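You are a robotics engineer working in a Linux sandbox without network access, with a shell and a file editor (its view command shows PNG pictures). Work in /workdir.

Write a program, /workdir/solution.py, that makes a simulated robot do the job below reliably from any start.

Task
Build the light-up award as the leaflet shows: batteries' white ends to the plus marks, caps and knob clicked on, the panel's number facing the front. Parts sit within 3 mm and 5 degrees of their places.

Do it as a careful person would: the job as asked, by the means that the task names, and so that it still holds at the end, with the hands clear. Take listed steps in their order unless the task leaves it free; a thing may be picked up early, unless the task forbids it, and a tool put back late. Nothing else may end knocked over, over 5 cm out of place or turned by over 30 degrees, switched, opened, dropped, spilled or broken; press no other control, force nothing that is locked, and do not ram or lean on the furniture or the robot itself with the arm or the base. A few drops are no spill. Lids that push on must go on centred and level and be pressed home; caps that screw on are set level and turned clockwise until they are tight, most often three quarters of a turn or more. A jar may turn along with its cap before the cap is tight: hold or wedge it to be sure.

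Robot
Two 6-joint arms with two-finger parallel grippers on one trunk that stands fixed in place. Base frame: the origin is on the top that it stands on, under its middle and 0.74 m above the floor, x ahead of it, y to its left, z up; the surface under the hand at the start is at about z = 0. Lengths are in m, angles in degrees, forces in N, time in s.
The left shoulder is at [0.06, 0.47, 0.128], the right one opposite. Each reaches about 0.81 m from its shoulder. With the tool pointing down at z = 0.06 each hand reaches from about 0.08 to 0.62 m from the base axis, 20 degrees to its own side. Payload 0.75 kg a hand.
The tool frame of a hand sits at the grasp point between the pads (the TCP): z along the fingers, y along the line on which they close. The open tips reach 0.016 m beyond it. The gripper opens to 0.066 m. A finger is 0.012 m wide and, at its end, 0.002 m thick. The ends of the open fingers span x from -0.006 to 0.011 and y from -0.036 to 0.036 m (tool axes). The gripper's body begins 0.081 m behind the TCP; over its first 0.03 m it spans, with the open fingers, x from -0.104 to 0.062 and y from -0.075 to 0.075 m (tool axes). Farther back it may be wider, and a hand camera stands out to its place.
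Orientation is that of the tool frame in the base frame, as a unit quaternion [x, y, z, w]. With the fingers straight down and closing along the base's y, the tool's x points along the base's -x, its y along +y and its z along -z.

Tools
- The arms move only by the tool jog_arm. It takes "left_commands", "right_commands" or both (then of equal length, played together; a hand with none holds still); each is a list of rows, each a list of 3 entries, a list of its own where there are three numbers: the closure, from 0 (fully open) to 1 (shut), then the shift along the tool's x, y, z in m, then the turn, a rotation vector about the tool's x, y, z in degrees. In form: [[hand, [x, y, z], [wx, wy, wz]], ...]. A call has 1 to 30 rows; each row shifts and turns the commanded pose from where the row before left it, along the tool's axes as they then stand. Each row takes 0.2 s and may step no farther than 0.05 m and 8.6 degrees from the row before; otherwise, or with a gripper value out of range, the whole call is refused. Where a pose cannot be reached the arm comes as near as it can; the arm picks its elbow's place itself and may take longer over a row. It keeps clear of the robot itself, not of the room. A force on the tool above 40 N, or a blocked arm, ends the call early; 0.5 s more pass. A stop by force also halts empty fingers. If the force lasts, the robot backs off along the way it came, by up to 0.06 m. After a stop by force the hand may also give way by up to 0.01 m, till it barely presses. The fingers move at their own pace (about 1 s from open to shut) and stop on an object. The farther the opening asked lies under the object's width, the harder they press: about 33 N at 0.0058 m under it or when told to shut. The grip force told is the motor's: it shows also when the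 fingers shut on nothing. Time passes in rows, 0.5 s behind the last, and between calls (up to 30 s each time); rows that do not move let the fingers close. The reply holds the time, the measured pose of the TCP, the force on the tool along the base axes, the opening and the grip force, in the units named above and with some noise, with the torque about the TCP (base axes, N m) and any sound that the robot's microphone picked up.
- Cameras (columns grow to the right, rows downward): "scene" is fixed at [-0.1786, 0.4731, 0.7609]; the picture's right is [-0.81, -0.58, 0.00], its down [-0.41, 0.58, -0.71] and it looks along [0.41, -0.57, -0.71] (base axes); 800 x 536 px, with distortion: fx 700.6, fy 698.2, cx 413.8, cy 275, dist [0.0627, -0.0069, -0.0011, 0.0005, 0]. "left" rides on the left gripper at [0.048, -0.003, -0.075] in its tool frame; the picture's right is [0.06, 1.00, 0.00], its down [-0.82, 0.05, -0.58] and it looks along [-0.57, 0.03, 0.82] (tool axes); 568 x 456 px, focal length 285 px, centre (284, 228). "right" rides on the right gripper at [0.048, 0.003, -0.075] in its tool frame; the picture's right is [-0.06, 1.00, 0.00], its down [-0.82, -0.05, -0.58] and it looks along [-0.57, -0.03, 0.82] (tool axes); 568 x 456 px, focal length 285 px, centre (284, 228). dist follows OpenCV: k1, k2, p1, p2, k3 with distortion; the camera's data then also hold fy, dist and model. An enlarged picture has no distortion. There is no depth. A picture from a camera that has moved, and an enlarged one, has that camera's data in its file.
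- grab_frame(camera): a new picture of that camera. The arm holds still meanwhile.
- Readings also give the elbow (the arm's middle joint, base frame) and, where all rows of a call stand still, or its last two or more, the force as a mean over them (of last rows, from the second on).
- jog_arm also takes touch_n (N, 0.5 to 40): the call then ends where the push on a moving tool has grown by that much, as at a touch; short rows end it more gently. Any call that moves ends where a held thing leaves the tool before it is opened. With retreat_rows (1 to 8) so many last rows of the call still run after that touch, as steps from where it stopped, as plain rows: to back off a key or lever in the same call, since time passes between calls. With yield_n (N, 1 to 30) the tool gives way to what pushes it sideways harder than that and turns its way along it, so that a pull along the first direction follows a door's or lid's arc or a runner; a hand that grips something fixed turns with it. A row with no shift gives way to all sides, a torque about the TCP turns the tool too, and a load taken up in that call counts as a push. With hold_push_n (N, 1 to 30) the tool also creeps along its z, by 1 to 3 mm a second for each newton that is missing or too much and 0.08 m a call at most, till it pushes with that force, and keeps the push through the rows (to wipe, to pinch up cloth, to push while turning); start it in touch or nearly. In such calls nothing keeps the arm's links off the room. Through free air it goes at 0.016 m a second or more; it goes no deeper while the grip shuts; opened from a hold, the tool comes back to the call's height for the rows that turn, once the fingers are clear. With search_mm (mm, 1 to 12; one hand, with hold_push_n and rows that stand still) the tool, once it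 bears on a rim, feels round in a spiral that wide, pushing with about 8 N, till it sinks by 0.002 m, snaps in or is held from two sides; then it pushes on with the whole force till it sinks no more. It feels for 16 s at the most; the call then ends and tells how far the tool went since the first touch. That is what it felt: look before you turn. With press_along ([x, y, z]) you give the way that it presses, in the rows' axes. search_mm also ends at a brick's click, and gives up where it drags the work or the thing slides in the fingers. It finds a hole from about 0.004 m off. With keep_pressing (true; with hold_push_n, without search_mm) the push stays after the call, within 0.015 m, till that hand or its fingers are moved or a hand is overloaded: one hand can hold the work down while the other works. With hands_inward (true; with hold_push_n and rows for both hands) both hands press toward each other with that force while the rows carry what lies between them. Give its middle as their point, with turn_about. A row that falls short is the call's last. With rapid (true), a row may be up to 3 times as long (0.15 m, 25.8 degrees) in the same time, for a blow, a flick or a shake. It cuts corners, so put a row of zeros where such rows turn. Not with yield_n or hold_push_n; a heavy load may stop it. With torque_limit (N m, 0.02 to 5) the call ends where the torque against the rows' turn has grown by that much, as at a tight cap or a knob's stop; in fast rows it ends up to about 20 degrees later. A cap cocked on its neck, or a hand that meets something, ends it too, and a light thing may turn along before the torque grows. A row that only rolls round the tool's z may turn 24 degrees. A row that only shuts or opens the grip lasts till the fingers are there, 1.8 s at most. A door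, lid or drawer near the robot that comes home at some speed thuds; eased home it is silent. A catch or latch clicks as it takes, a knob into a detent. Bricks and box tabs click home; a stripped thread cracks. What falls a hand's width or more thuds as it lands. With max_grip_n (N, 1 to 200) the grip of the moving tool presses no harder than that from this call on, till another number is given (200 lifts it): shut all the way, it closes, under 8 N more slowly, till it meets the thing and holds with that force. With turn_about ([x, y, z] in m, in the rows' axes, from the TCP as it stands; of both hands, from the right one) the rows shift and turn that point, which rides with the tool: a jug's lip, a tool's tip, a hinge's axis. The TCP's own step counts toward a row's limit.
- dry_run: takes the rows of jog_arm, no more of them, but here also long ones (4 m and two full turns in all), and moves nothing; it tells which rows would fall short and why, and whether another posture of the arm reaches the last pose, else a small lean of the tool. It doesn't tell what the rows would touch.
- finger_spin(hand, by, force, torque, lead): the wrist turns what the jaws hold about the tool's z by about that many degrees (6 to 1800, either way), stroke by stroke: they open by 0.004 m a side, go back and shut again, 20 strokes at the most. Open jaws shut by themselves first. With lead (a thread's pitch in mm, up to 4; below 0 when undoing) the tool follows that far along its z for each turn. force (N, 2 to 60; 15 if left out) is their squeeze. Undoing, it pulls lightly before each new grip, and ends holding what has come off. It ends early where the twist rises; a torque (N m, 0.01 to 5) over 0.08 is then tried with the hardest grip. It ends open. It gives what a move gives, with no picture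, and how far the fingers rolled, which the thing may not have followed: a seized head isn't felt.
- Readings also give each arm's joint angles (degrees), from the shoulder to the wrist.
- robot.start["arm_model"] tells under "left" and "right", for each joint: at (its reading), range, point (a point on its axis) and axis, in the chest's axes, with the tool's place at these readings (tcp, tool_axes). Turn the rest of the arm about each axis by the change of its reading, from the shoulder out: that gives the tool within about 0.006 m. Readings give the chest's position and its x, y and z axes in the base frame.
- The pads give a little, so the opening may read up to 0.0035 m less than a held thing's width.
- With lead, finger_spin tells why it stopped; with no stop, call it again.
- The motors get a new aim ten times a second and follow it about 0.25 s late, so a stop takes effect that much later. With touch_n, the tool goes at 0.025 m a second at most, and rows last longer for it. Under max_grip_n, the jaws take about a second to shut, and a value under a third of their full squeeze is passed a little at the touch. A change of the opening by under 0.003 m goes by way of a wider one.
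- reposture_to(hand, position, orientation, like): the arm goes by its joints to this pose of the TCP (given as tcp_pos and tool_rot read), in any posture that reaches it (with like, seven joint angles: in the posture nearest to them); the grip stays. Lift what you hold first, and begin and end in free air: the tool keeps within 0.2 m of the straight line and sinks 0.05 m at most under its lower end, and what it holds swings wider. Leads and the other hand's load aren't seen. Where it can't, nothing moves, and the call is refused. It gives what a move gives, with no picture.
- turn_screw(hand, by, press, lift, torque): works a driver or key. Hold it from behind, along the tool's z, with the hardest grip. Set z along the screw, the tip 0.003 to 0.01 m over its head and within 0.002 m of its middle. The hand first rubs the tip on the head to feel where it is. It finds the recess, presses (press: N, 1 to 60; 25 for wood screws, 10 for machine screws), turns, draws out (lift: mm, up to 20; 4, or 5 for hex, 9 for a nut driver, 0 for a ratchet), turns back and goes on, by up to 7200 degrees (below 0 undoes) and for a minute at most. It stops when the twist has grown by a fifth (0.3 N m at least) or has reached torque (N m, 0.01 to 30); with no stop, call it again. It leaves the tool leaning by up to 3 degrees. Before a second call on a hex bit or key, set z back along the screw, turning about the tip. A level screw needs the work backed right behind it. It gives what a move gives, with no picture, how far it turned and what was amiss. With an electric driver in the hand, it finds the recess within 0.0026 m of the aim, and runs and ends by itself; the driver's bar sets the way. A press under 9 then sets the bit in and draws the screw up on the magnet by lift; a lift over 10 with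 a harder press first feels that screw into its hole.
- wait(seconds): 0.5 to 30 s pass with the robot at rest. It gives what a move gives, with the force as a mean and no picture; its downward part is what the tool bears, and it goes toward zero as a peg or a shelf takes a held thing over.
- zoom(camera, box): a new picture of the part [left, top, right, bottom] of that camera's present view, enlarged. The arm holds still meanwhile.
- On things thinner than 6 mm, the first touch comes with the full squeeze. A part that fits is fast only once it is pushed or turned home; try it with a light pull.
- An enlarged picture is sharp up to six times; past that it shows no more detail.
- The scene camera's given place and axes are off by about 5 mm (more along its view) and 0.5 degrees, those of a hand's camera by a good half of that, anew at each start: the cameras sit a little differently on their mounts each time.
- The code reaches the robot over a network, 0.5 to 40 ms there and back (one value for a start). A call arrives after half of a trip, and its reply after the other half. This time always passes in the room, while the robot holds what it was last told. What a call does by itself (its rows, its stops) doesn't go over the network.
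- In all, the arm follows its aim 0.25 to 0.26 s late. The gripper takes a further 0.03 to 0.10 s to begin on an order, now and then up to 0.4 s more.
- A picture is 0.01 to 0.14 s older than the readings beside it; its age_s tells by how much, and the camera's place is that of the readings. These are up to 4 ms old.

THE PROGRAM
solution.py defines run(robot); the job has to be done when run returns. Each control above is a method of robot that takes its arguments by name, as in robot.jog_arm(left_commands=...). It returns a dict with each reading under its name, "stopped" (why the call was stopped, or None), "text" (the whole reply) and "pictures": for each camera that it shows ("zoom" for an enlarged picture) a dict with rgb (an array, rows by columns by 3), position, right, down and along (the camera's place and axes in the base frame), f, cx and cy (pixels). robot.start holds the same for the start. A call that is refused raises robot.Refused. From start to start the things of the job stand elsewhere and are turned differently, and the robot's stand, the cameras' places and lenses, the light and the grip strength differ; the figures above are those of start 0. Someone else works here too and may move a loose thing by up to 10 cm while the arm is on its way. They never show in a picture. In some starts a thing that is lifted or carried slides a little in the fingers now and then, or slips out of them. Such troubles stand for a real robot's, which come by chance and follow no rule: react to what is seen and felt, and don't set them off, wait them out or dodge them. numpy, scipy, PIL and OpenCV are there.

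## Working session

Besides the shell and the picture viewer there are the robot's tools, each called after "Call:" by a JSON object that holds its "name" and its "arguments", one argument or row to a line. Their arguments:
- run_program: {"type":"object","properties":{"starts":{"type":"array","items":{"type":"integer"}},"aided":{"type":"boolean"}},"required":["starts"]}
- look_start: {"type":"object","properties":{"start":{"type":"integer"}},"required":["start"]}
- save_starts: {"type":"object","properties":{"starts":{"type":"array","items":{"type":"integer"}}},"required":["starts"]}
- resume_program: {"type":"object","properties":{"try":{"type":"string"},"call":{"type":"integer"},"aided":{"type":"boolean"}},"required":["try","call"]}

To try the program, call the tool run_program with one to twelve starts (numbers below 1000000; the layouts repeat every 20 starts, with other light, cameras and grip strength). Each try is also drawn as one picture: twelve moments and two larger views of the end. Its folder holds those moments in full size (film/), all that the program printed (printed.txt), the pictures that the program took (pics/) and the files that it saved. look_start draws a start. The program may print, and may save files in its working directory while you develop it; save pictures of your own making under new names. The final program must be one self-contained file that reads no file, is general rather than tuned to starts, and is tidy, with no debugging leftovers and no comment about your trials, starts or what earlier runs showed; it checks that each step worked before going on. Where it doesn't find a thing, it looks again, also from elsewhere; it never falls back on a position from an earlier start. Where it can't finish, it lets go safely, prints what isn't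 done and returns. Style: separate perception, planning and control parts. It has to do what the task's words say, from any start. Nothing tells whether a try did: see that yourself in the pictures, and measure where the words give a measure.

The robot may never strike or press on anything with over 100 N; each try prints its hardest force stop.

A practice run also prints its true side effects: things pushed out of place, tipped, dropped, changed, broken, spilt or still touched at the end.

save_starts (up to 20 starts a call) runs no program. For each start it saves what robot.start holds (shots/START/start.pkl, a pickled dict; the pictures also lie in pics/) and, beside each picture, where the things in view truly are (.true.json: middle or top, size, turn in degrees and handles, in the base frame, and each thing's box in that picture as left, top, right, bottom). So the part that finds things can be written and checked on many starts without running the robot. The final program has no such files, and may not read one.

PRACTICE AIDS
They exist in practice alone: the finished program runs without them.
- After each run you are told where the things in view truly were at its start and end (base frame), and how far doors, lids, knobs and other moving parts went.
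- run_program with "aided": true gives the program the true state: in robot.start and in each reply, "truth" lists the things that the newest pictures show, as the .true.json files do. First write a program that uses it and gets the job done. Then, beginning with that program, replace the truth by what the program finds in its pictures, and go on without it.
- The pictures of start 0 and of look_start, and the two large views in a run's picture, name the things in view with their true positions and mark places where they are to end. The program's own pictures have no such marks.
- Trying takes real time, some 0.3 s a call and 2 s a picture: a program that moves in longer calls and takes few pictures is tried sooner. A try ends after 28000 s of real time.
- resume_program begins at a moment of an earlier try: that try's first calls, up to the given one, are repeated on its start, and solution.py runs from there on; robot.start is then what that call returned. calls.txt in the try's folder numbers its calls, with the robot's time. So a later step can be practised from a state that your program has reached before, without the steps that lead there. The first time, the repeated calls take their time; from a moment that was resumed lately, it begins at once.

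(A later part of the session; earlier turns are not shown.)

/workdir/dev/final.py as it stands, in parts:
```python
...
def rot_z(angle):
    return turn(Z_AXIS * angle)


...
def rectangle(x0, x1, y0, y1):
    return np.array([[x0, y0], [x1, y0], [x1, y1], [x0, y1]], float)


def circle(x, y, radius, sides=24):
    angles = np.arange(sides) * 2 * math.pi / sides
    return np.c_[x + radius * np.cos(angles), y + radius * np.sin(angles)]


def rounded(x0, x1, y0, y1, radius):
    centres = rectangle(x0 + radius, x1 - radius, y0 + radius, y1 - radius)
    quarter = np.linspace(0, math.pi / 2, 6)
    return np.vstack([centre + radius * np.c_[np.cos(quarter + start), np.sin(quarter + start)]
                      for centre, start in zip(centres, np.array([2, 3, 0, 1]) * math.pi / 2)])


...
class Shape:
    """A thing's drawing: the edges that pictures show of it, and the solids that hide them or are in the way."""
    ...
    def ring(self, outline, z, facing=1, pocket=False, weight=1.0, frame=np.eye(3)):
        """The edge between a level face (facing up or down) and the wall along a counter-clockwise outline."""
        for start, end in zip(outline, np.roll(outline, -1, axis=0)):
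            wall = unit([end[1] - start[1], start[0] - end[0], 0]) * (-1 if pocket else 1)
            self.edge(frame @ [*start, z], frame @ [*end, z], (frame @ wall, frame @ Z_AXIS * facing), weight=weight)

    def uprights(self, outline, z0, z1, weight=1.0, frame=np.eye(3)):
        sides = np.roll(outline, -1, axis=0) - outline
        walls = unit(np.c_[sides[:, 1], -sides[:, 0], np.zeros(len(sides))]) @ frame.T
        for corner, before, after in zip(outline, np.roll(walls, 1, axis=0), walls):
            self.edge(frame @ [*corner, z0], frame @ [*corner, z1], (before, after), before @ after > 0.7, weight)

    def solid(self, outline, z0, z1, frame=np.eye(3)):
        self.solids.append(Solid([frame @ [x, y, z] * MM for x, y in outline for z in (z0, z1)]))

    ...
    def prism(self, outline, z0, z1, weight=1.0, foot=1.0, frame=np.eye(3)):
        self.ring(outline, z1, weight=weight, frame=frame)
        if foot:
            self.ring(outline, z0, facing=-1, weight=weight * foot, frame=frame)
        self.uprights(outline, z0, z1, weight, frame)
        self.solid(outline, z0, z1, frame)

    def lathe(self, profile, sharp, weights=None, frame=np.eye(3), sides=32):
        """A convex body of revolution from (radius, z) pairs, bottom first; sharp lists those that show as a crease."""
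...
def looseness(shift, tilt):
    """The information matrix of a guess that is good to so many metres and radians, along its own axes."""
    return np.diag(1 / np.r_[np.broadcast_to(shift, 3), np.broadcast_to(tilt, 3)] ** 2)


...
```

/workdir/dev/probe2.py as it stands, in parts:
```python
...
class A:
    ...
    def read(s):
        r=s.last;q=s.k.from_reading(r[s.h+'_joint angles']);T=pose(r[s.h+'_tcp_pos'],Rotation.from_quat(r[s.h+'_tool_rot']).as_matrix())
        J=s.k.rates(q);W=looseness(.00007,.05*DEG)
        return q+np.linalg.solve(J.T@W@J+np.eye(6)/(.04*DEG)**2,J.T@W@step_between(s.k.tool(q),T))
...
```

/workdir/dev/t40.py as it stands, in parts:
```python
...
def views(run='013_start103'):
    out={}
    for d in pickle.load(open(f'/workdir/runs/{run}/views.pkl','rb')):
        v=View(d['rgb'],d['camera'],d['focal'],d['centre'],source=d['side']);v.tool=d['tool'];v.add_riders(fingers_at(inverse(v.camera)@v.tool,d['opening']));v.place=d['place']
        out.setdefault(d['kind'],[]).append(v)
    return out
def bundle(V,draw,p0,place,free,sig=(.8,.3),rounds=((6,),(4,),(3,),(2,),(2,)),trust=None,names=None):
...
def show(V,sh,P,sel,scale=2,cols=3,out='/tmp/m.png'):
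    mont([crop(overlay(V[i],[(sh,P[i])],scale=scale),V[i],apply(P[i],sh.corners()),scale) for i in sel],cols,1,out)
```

View /tmp/m.png

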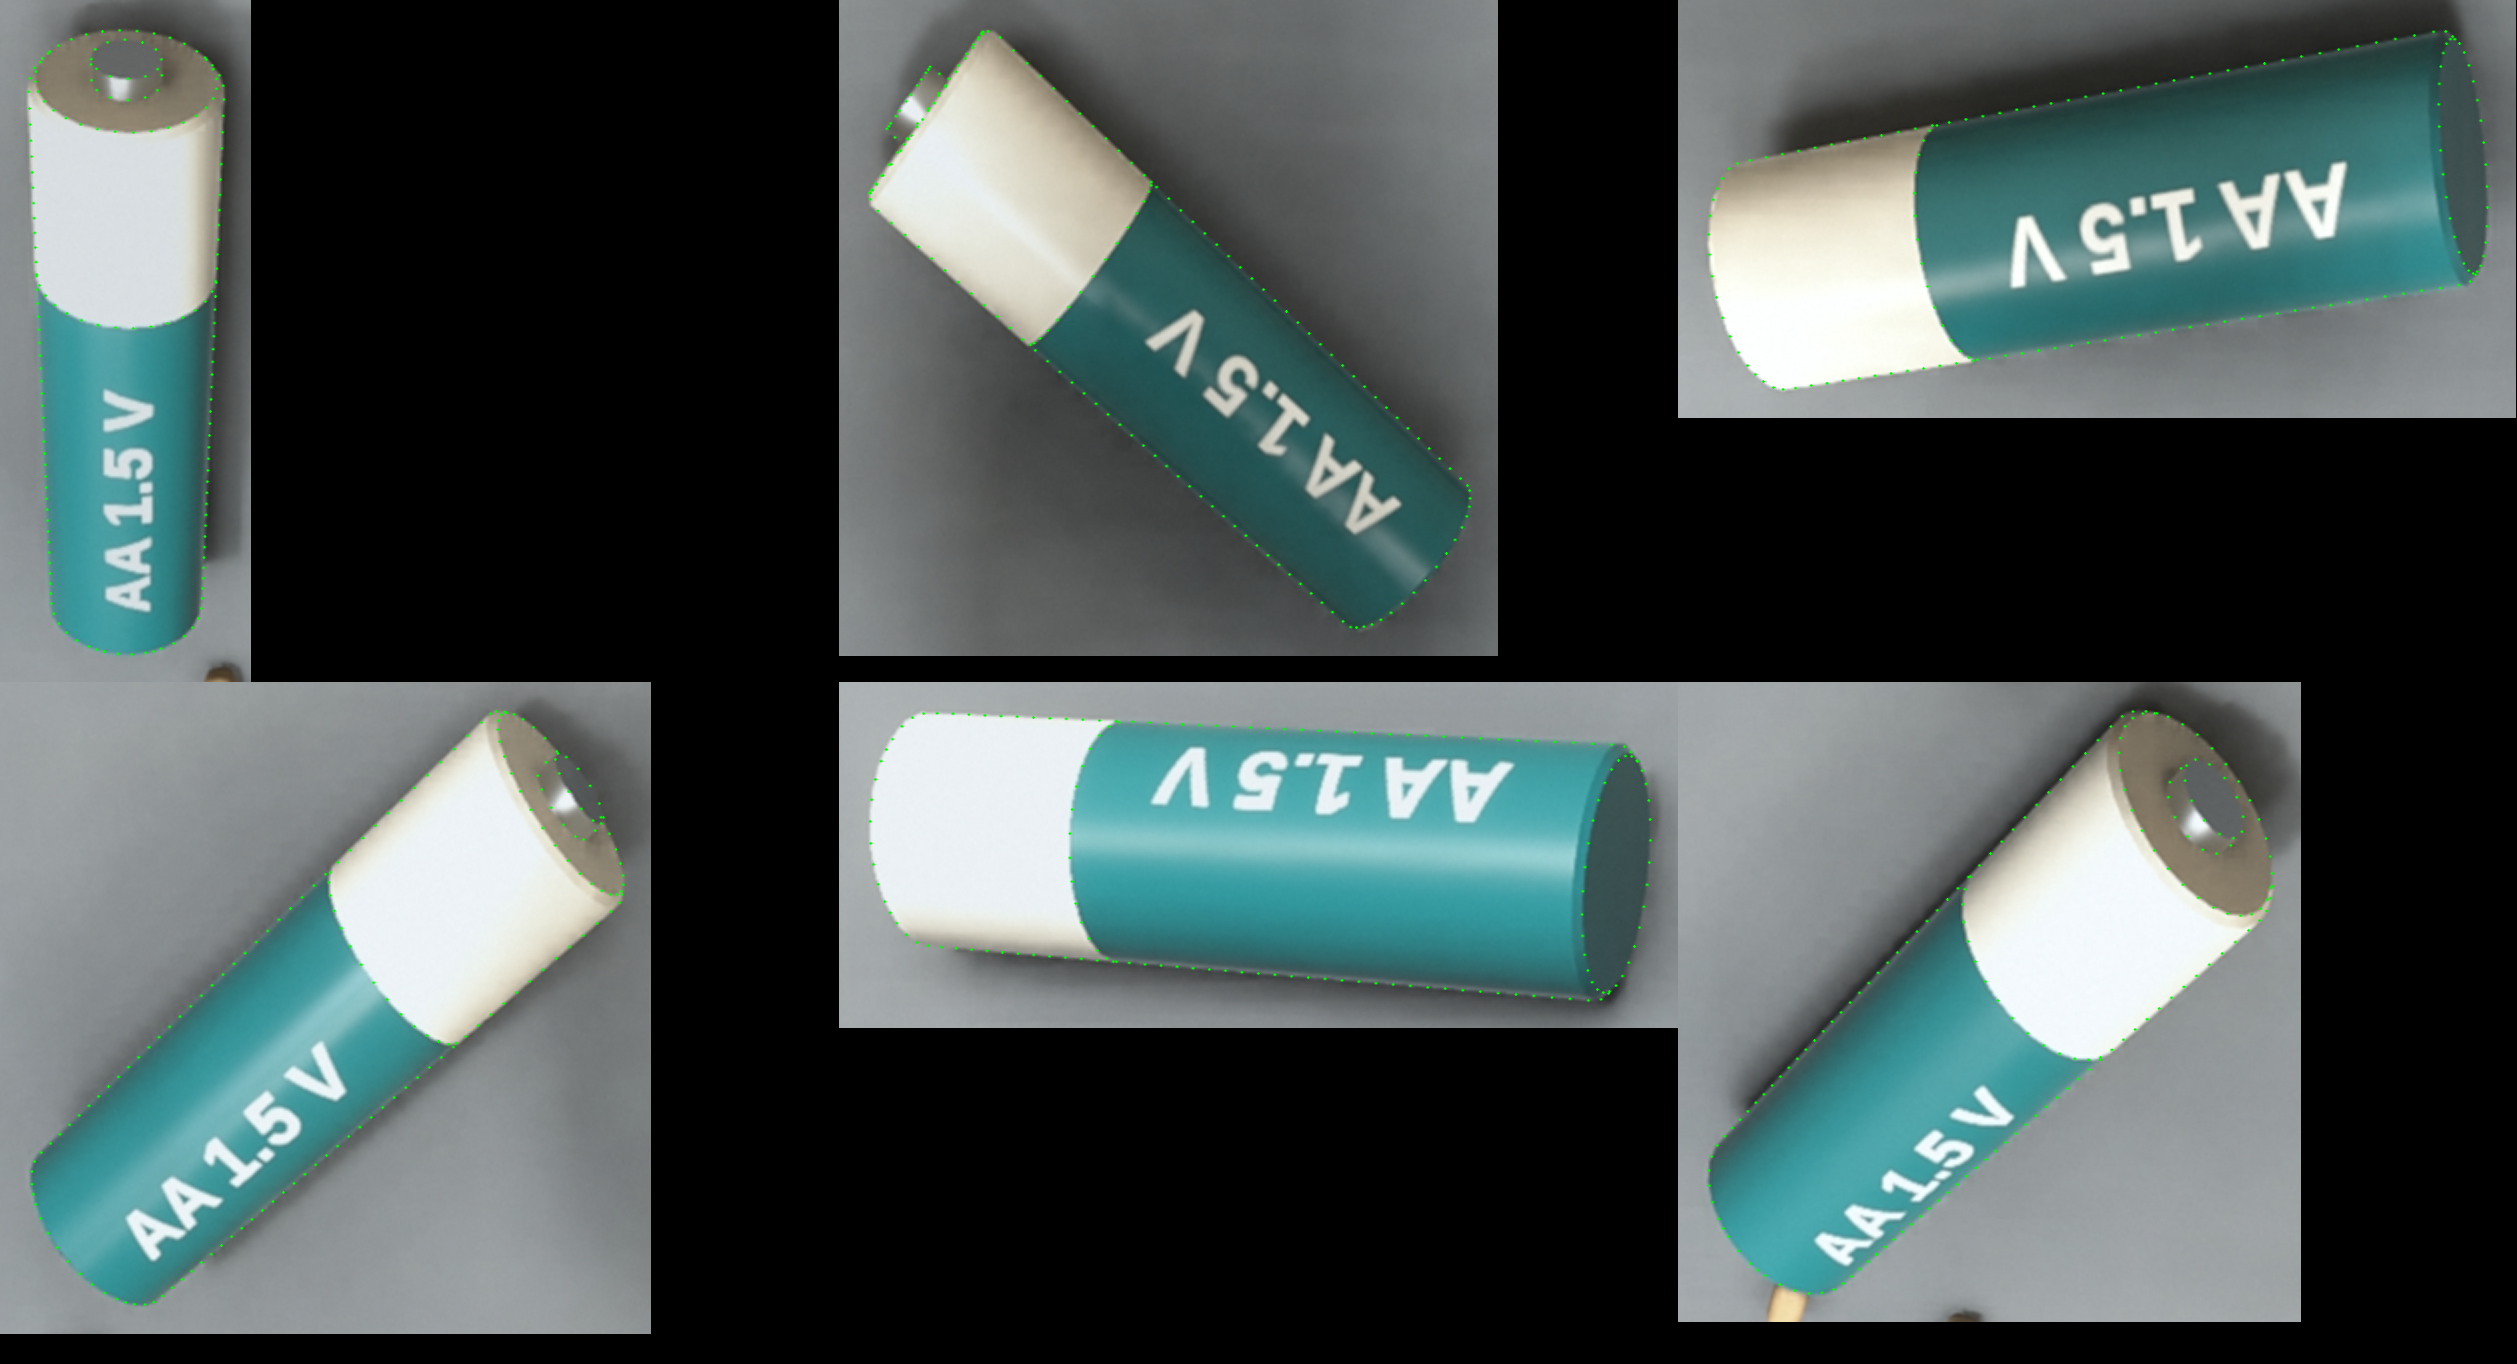

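View /tmp/m2.png

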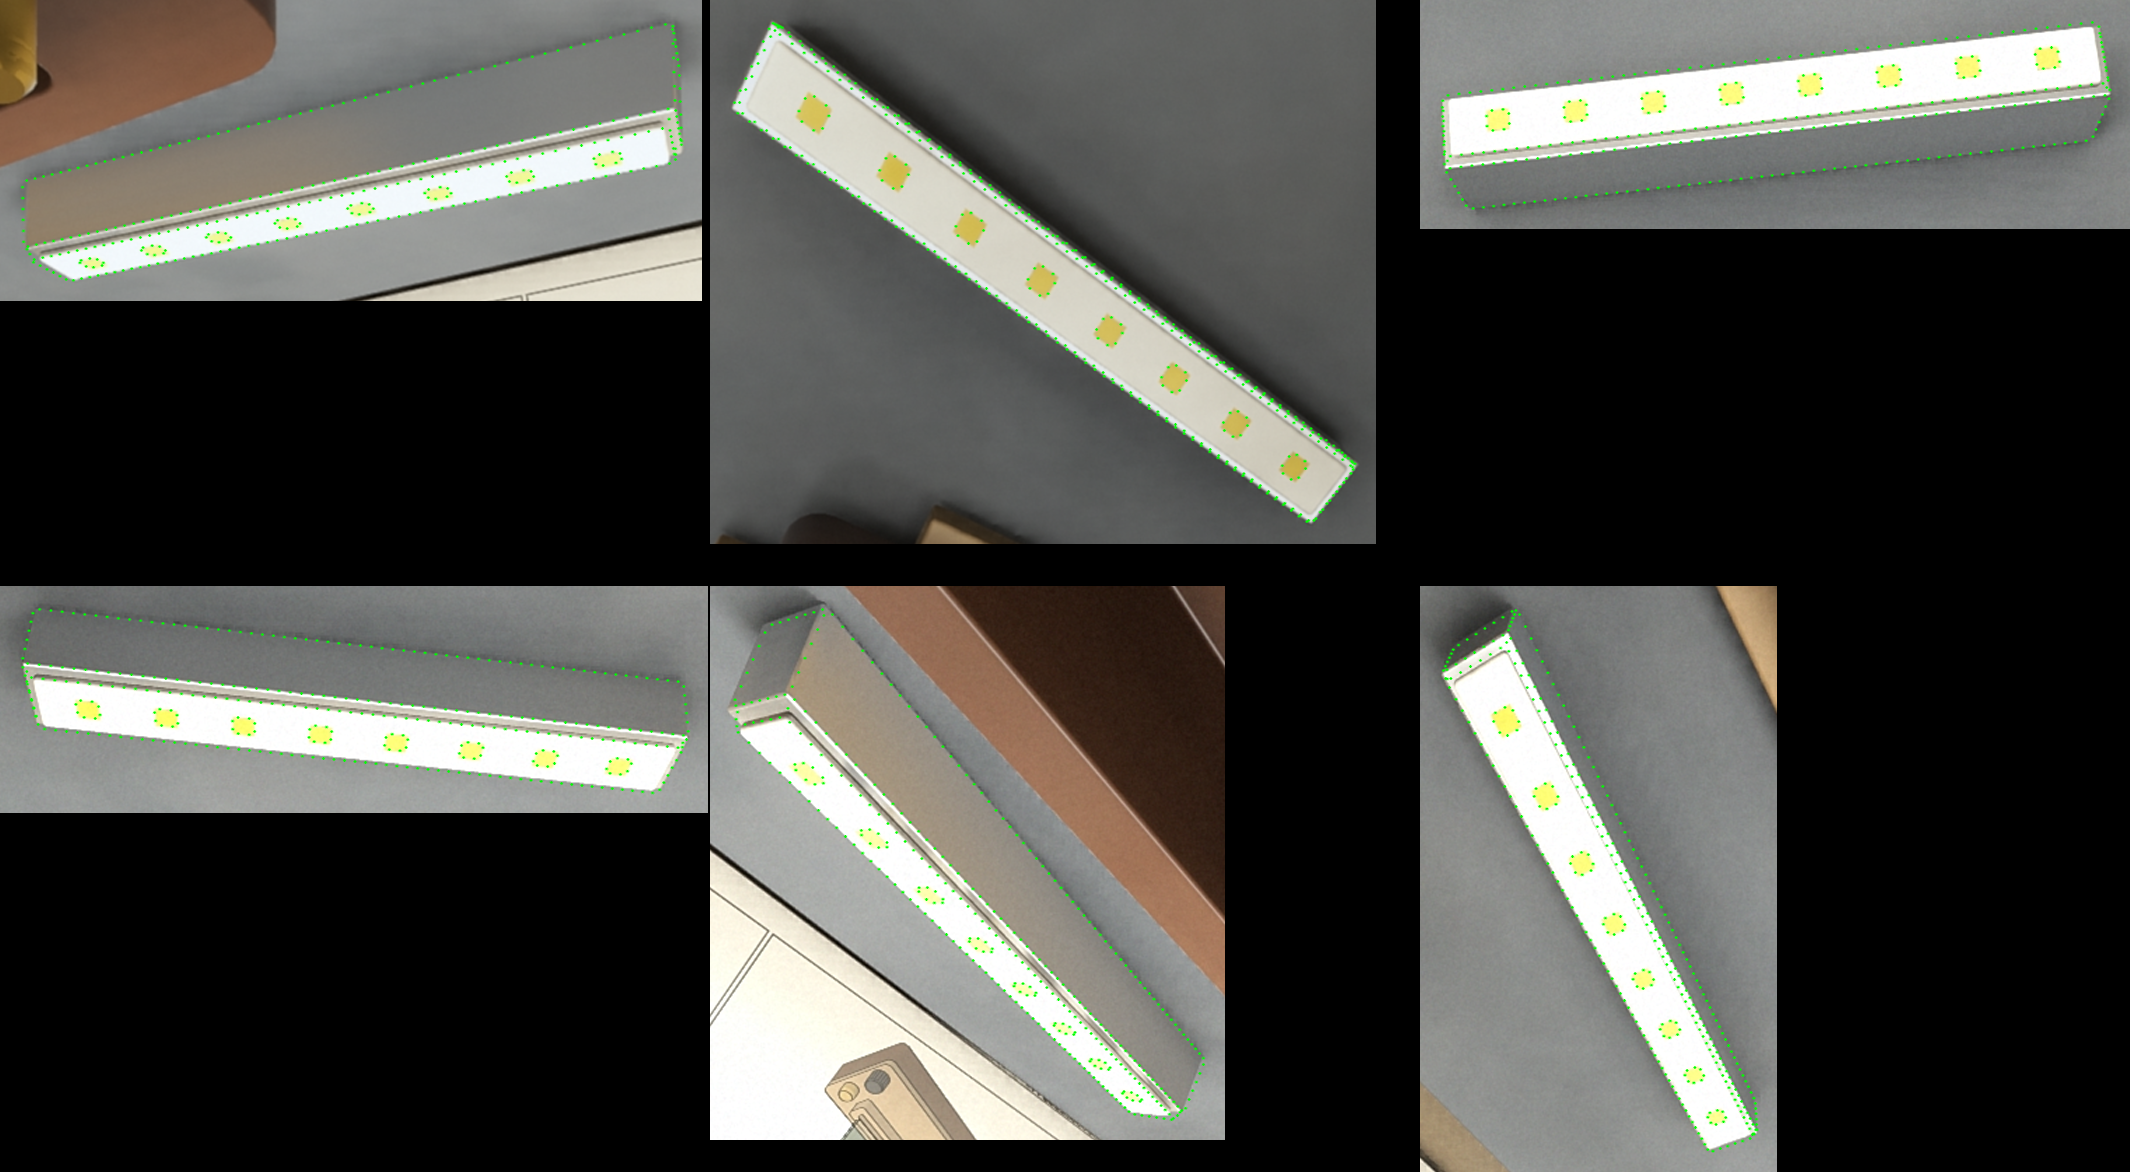

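```bash
cd /workdir; cat > dev/t42.py <<'E'
exec(open('/workdir/dev/t40.py').read())
V=views()
def cap(r,h1,r2,h2,r3,h3):
    s=Shape(1);s.lathe([(r,0),(r,h1),(r2,h2),(r3,h3)],sharp=(0,2));return s
v=V['cap'];sh,P,pl=bundle(v,cap,[9.5,10,8,12.9,3,13.9],v[0].place,[0,1,2,3],trust=looseness(4*MM,.4*DEG));show(v,sh,P,[0,2,4,6,8,9,10,11],2,4)
def knob(r,h1,r2,h2):
    s=Shape(1);s.lathe([(r,0),(r,h1),(r2,h2)],sharp=(0,2),weights=(.5,.5,1.5));return s
v=V['knob'];sh,P,pl=bundle(v,knob,[11.4,14.2,10.05,16.3],v[0].place,[0,1,2,3],trust=looseness(4*MM,.4*DEG));show(v,sh,P,range(6),2,3,'/tmp/m2.png')
def cover(w,l,h,x0,x1,bl,bh,s0,s1,sl,r1,r2,py,sx):
    shape = Shape(2.5)
    shape.prism(rounded(-w, w, -l, l, 8), 0, h)
    shape.prism(rounded(x0, x1, -bl, bl, 4), h, bh, foot=0.5)
    shape.ring(rectangle(s0, s1, -sl, sl), bh, pocket=True, weight=1.5)
    for centre, radius in (((18,py), r1), ((18,-py), r1), ((sx,-py), r2)):
        shape.ring(circle(*centre, radius, 16), h, pocket=True, weight=2)
    return shape
v=V['cover'];sh,P,pl=bundle(v,cover,[51,95,8,6,30,60,22,14.4,21.6,51,4.8,4.2,81,-28],v[0].place,range(14));show(v,sh,P,range(6),1.5,3,'/tmp/m3.png')
v=V['panel'];sh,P,pl=bundle(v,lambda s:PANEL.shape,[0],v[0].place,[]);show(v,sh,P,range(12),1,6,'/tmp/m4.png')
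E
python dev/t42.py
```

```text
r=9.56(0.03) h1=10.02(0.07) r2=8.09(0.03) h2=12.87(0.06)
place [179.23 -91.86  15.29] tilt [-0.05 -0.08]
depth errs [ 0.2 -0.3  0.7 -0.1  0.5 -0.1  0.  -0.2 -0.2  0.3 -0.2 -0.9] lateral [0.9 1.4 1.8 0.9 1.2 1.6 0.9 1.6 1.  1.1 1.2 1.2]
support [0.89 0.85 0.9  0.97 0.96 0.84 0.84 0.95 0.91 0.95 0.98 0.93]
r=11.42(0.15) h1=14.67(0.48) r2=10.15(0.13) h2=16.29(0.47)
place [ 195.64 -310.89   14.88] tilt [-0.08 -0.44]
depth errs [ 0.  -0.3  0.1  0.1  0.1 -0. ] lateral [0.3 0.3 0.2 0.2 0.1 0. ]
support [0.83 0.86 0.85 0.82 0.87 0.84]
w=50.96(0.06) l=94.82(0.11) h=7.55(0.04) x0=6.15(0.03) x1=29.93(0.04) bl=59.83(0.08) bh=21.47(0.05) s0=14.44(0.03) s1=21.56(0.03) sl=50.80(0.07) r1=4.81(0.02) r2=4.21(0.04) py=80.93(0.10) sx=-27.99(0.07)
place [ 342.38 -319.23   22.08] tilt [ 3.91 -2.2 ]
depth errs [ 0.1  1.4  1.3  0.9 -0.8 -0.7  0.5 -0.7 -0.5 -1. ] lateral [0.1 2.5 2.6 2.7 1.5 1.3 1.9 1.3 2.1 1. ]
support [0.94 0.91 0.94 0.93 0.92 0.92 0.86 0.99 0.9  0.99]

place [397.04 248.28  15.55] tilt [-0.04 -0.16]
depth errs [-1.  -0.   0.3 -0.1  0.  -0.3 -0.1  0.6  0.1  0.1 -0.3  0.2] lateral [1.7 2.1 1.9 1.8 2.1 3.1 1.2 4.4 0.1 1.8 1.6 0.8]
support [0.63 0.7  0.35 0.71 0.84 0.74 0.69 0.39 0.74 0.75 0.75 0.71]
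```

View /tmp/m3.png

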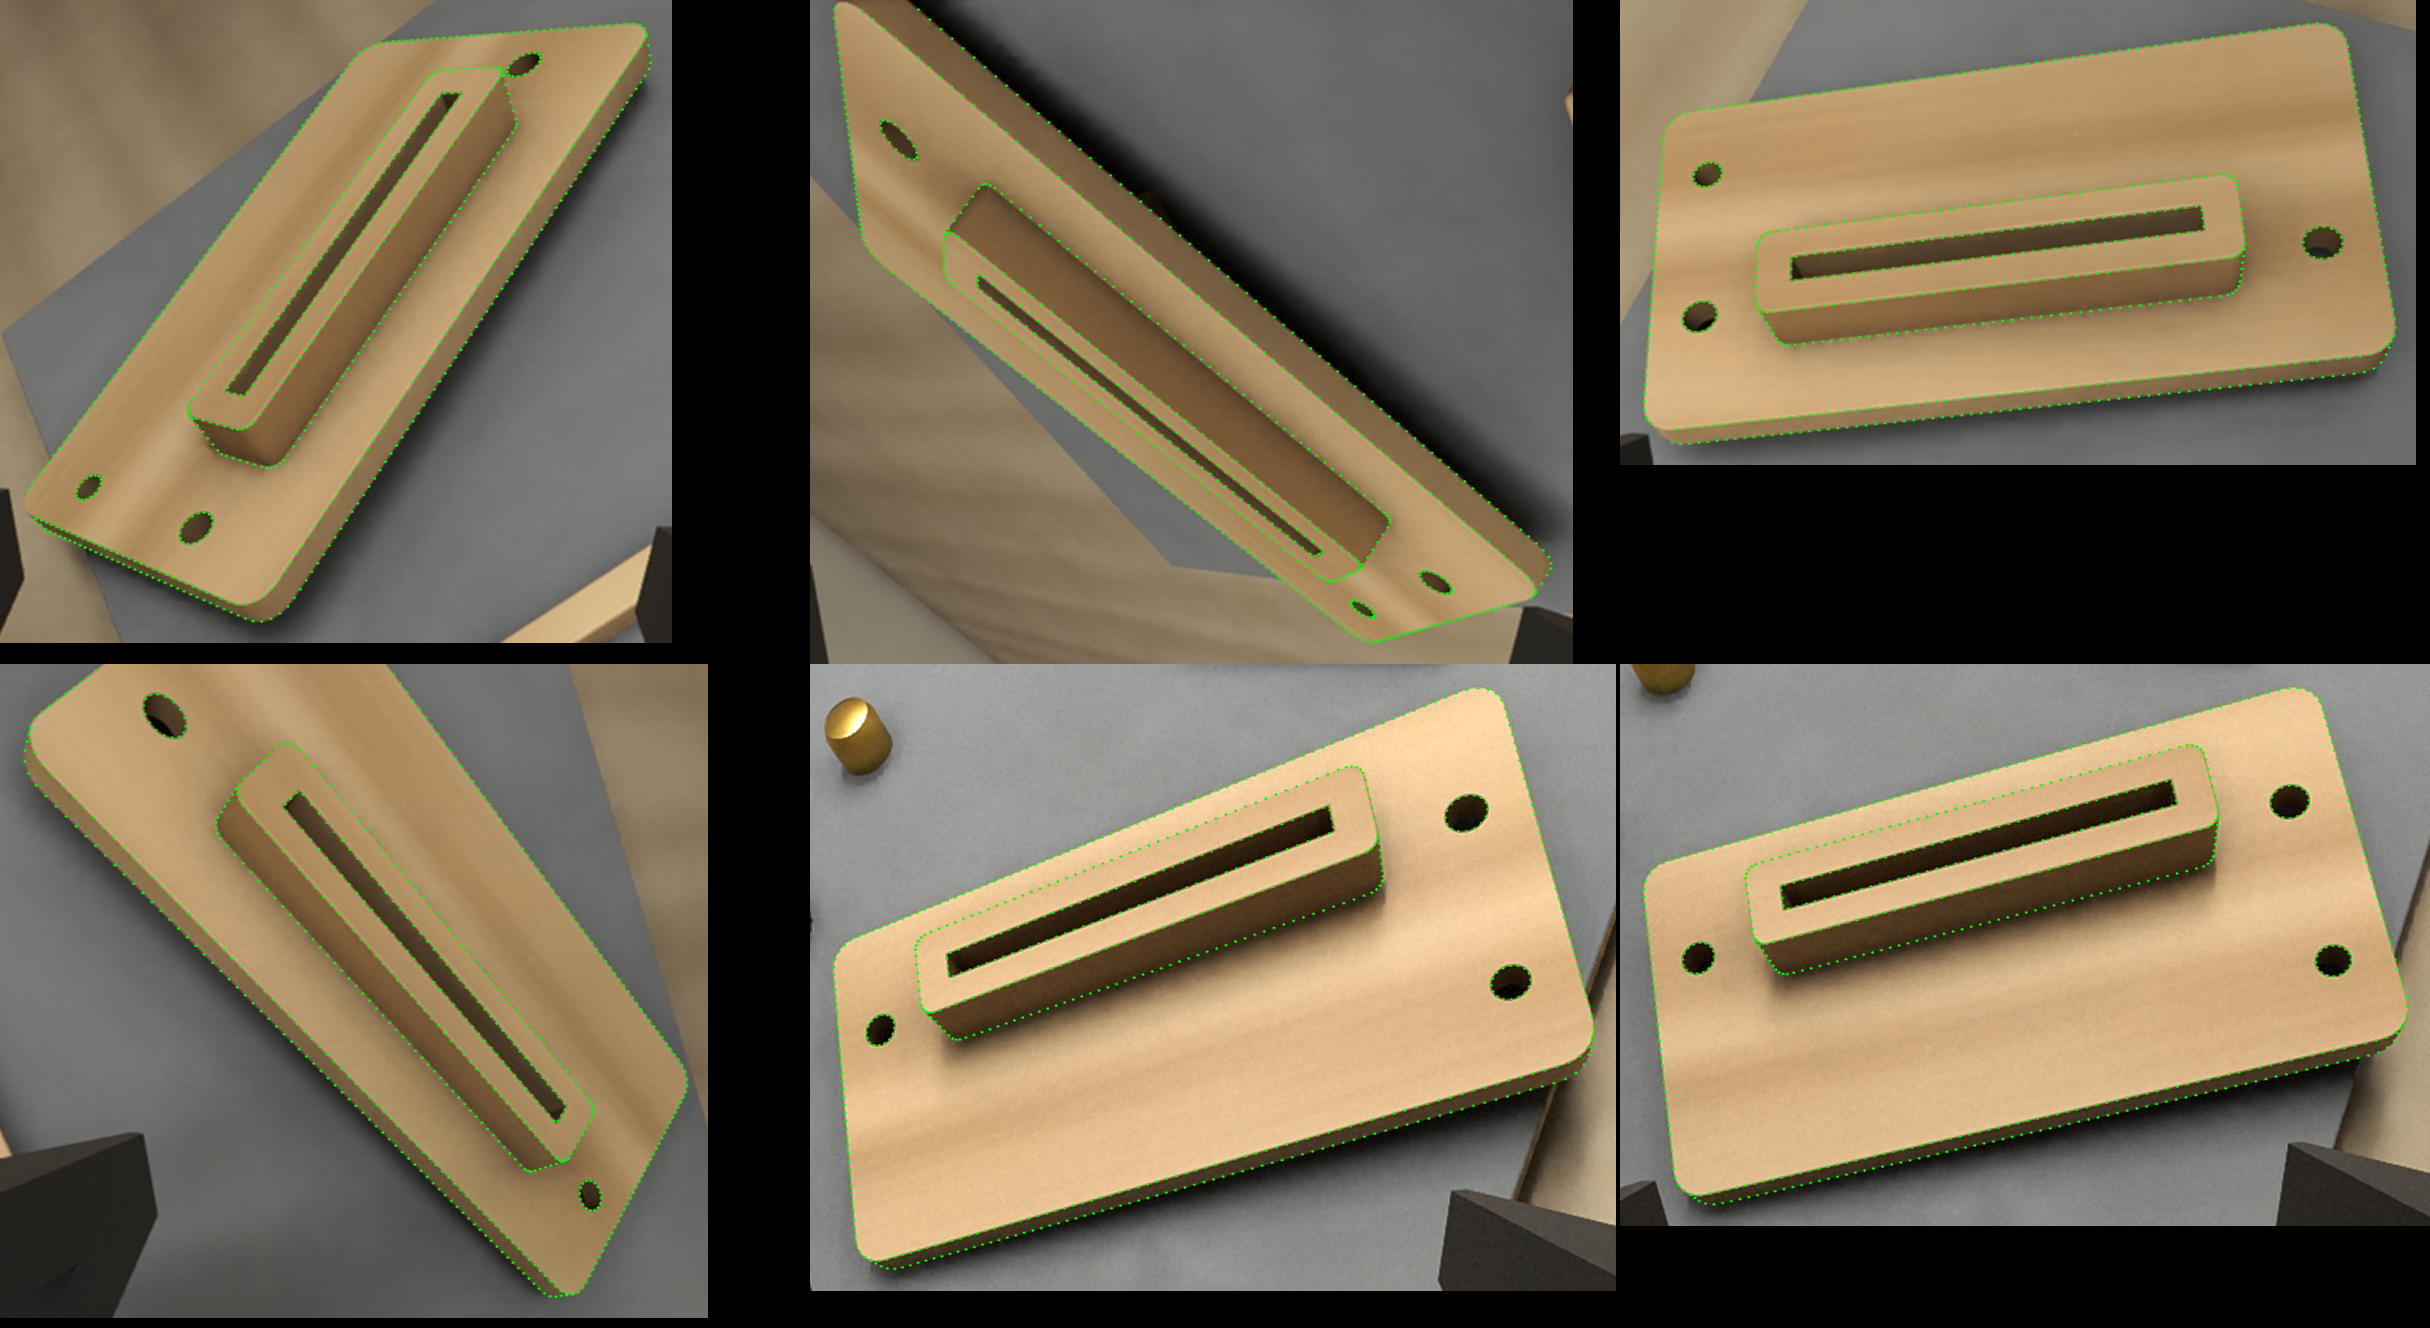

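View /tmp/m4.png

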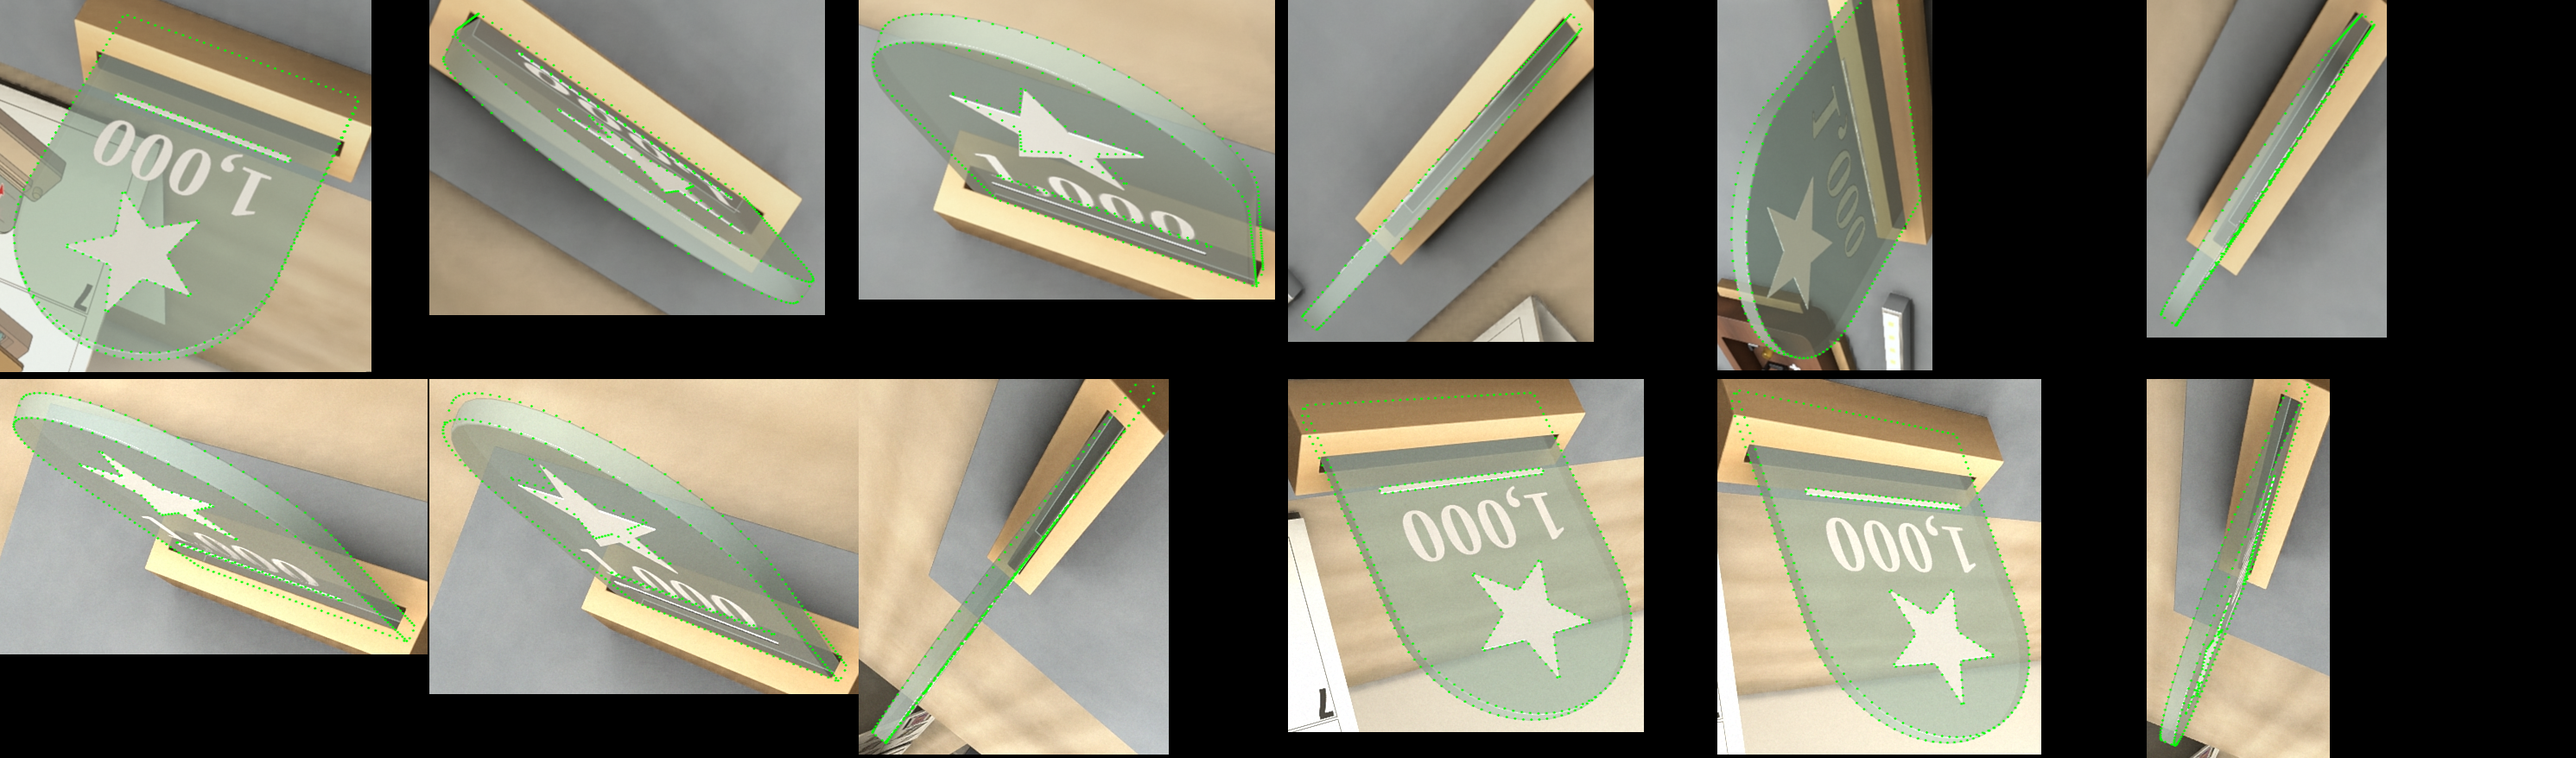

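```bash
cd /workdir; grep SOUND runs/010_start103/log.txt; cat > dev/t43.py <<'E'
exec(open('/workdir/dev/t40.py').read())
V=views()
def base(W,Ln,rim,cw,cl,floor,pt,st,pr,sr,bw,bi,be,bo,bt,bs,hi,ho,hy,hl,ht,cx,ct,pw,pth,ptop,py,fh,f0,f1,ring):
    shape = Shape(1.5)
    outline, cavity = rounded(-W, W, -Ln, Ln, 8), rounded(-cw, cw, -cl, cl, 4)
    shape.ring(outline, rim)
    shape.ring(outline, 0, facing=-1, weight=0.5)
    shape.uprights(outline, 0, rim)
    shape.ring(cavity, rim, pocket=True)
    shape.ring(cavity, floor, pocket=True, weight=0.5)
    shape.solid(rectangle(-45, 45, -90, 90), 0, floor)
    for (x, y), radius, top in ((POSTS[0], pr, pt), (POSTS[1], pr, pt), (SHAFT, sr, st)):
        shape.ring(circle(x, y, radius - ring, 16), top, weight=2)
        shape.ring(circle(x, y, radius, 16), rim, facing=-1)
        shape.uprights(circle(x, y, radius), rim, top - 1)
        shape.solid(circle(x, y, radius, 8), rim, top - 1)
    cross = np.vstack([np.array([(1.4, 1.4), (1.4, 5), (-1.4, 5)]) @ rot_z(-quarter * math.pi / 2)[:2, :2] for quarter in range(4)])
    bracket = np.array([(bw, bs), (bw, bo), (-bw, bo), (-bw, bs), (-bi, bs), (-bi, be), (bi, be), (bi, bs)])
    for side in (-1, 1):
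        shape.solid(rectangle(cw * side, W * side, -88, 88), 0, rim)
        shape.solid(rounded(-W, W, *sorted((cl * side, Ln * side)), 8)[[0, 5, 6, 11, 12, 17, 18, 23]], 0, rim)
        shape.solid(rectangle(-W, W, cl * side, 80 * side), 0, rim)
        bay = 27.5 * side
        shape.ring(rectangle(-1.4, 1.4, bay + 10, bay + 20), floor, weight=2)
        shape.ring(cross + [0, bay - 15], floor, weight=2)
        shape.ring(bracket * side + [18, 0], bt)
        shape.ring(bracket * side + [18, 0], floor, facing=-1, weight=0.5)
        shape.solid(rectangle(18-bw, 18+bw, be * side, bo * side), floor, bt)
        for x in (18-bw, 18+bi): shape.solid(rectangle(x, x + bw-bi, bs * side, bo * side), floor, bt)
        for y in (bay-hy,bay+hy):
            for x in (-18-ho,-18+hi): shape.prism(rectangle(x, x + ho-hi, y - hl, y + hl), floor, ht, foot=0.5)
            shape.prism(rectangle(-18-cx,-18+cx,y-hl,y+hl),floor,ct,foot=0)
        shape.prism(rectangle(*sorted((f0 * side, f1 * side)), -71.1, 71.1), 0, fh, weight=0.15)
    for y in (-py, 0, py): shape.prism(rectangle(-18-pw, -18+pw, y - pth, y + pth), floor, ptop, foot=0)
    return shape
v=V['base'];sh,P,pl=bundle(v,base,[51,95,28,41,68,6,44,45,4,3,11.7,8,61,67,12.5,48.3,8,10.5,17,3,17,7,10,5,1,20.5,55,9,52.5,62,.9],v[0].place,[0]+list(range(2,31)),rounds=((3,),(3,),(2,),(2,)))
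show(v,sh,P,[1,4,7,9],2.2,2)
E
python dev/t43.py
```

```text
W=50.90(0.01) rim=27.45(0.10) cw=41.13(0.01) cl=68.12(0.02) floor=6.00(0.10) pt=43.62(0.11) st=44.64(0.13) pr=3.93(0.02) sr=2.97(0.03) bw=11.80(0.02) bi=7.91(0.02) be=60.89(0.03) bo=66.77(0.03) bt=12.52(0.10) bs=48.10(0.04) hi=7.77(0.02) ho=10.53(0.02) hy=16.98(0.01) hl=2.92(0.01) ht=17.17(0.10) cx=7.08(0.03) ct=9.56(0.10) pw=4.86(0.02) pth=1.03(0.02) ptop=20.36(0.11) py=55.00(0.02) fh=9.10(0.13) f0=52.35(0.05) f1=61.85(0.03) ring=0.85(0.03)
place [262.14  -1.98  16.08] tilt [-0.19 -0.  ]
depth errs [ 1.1 -0.4  0.3  0.2  0.2  0.3 -0.2 -0.6 -0.3  0.2  0.2  0.3] lateral [3.4 0.3 1.2 1.2 1.6 1.7 0.8 0.  0.3 0.8 0.3 0.7]
support [0.92 0.88 0.91 0.9  0.91 0.91 0.92 0.92 0.88 0.92 0.9  0.92]
```

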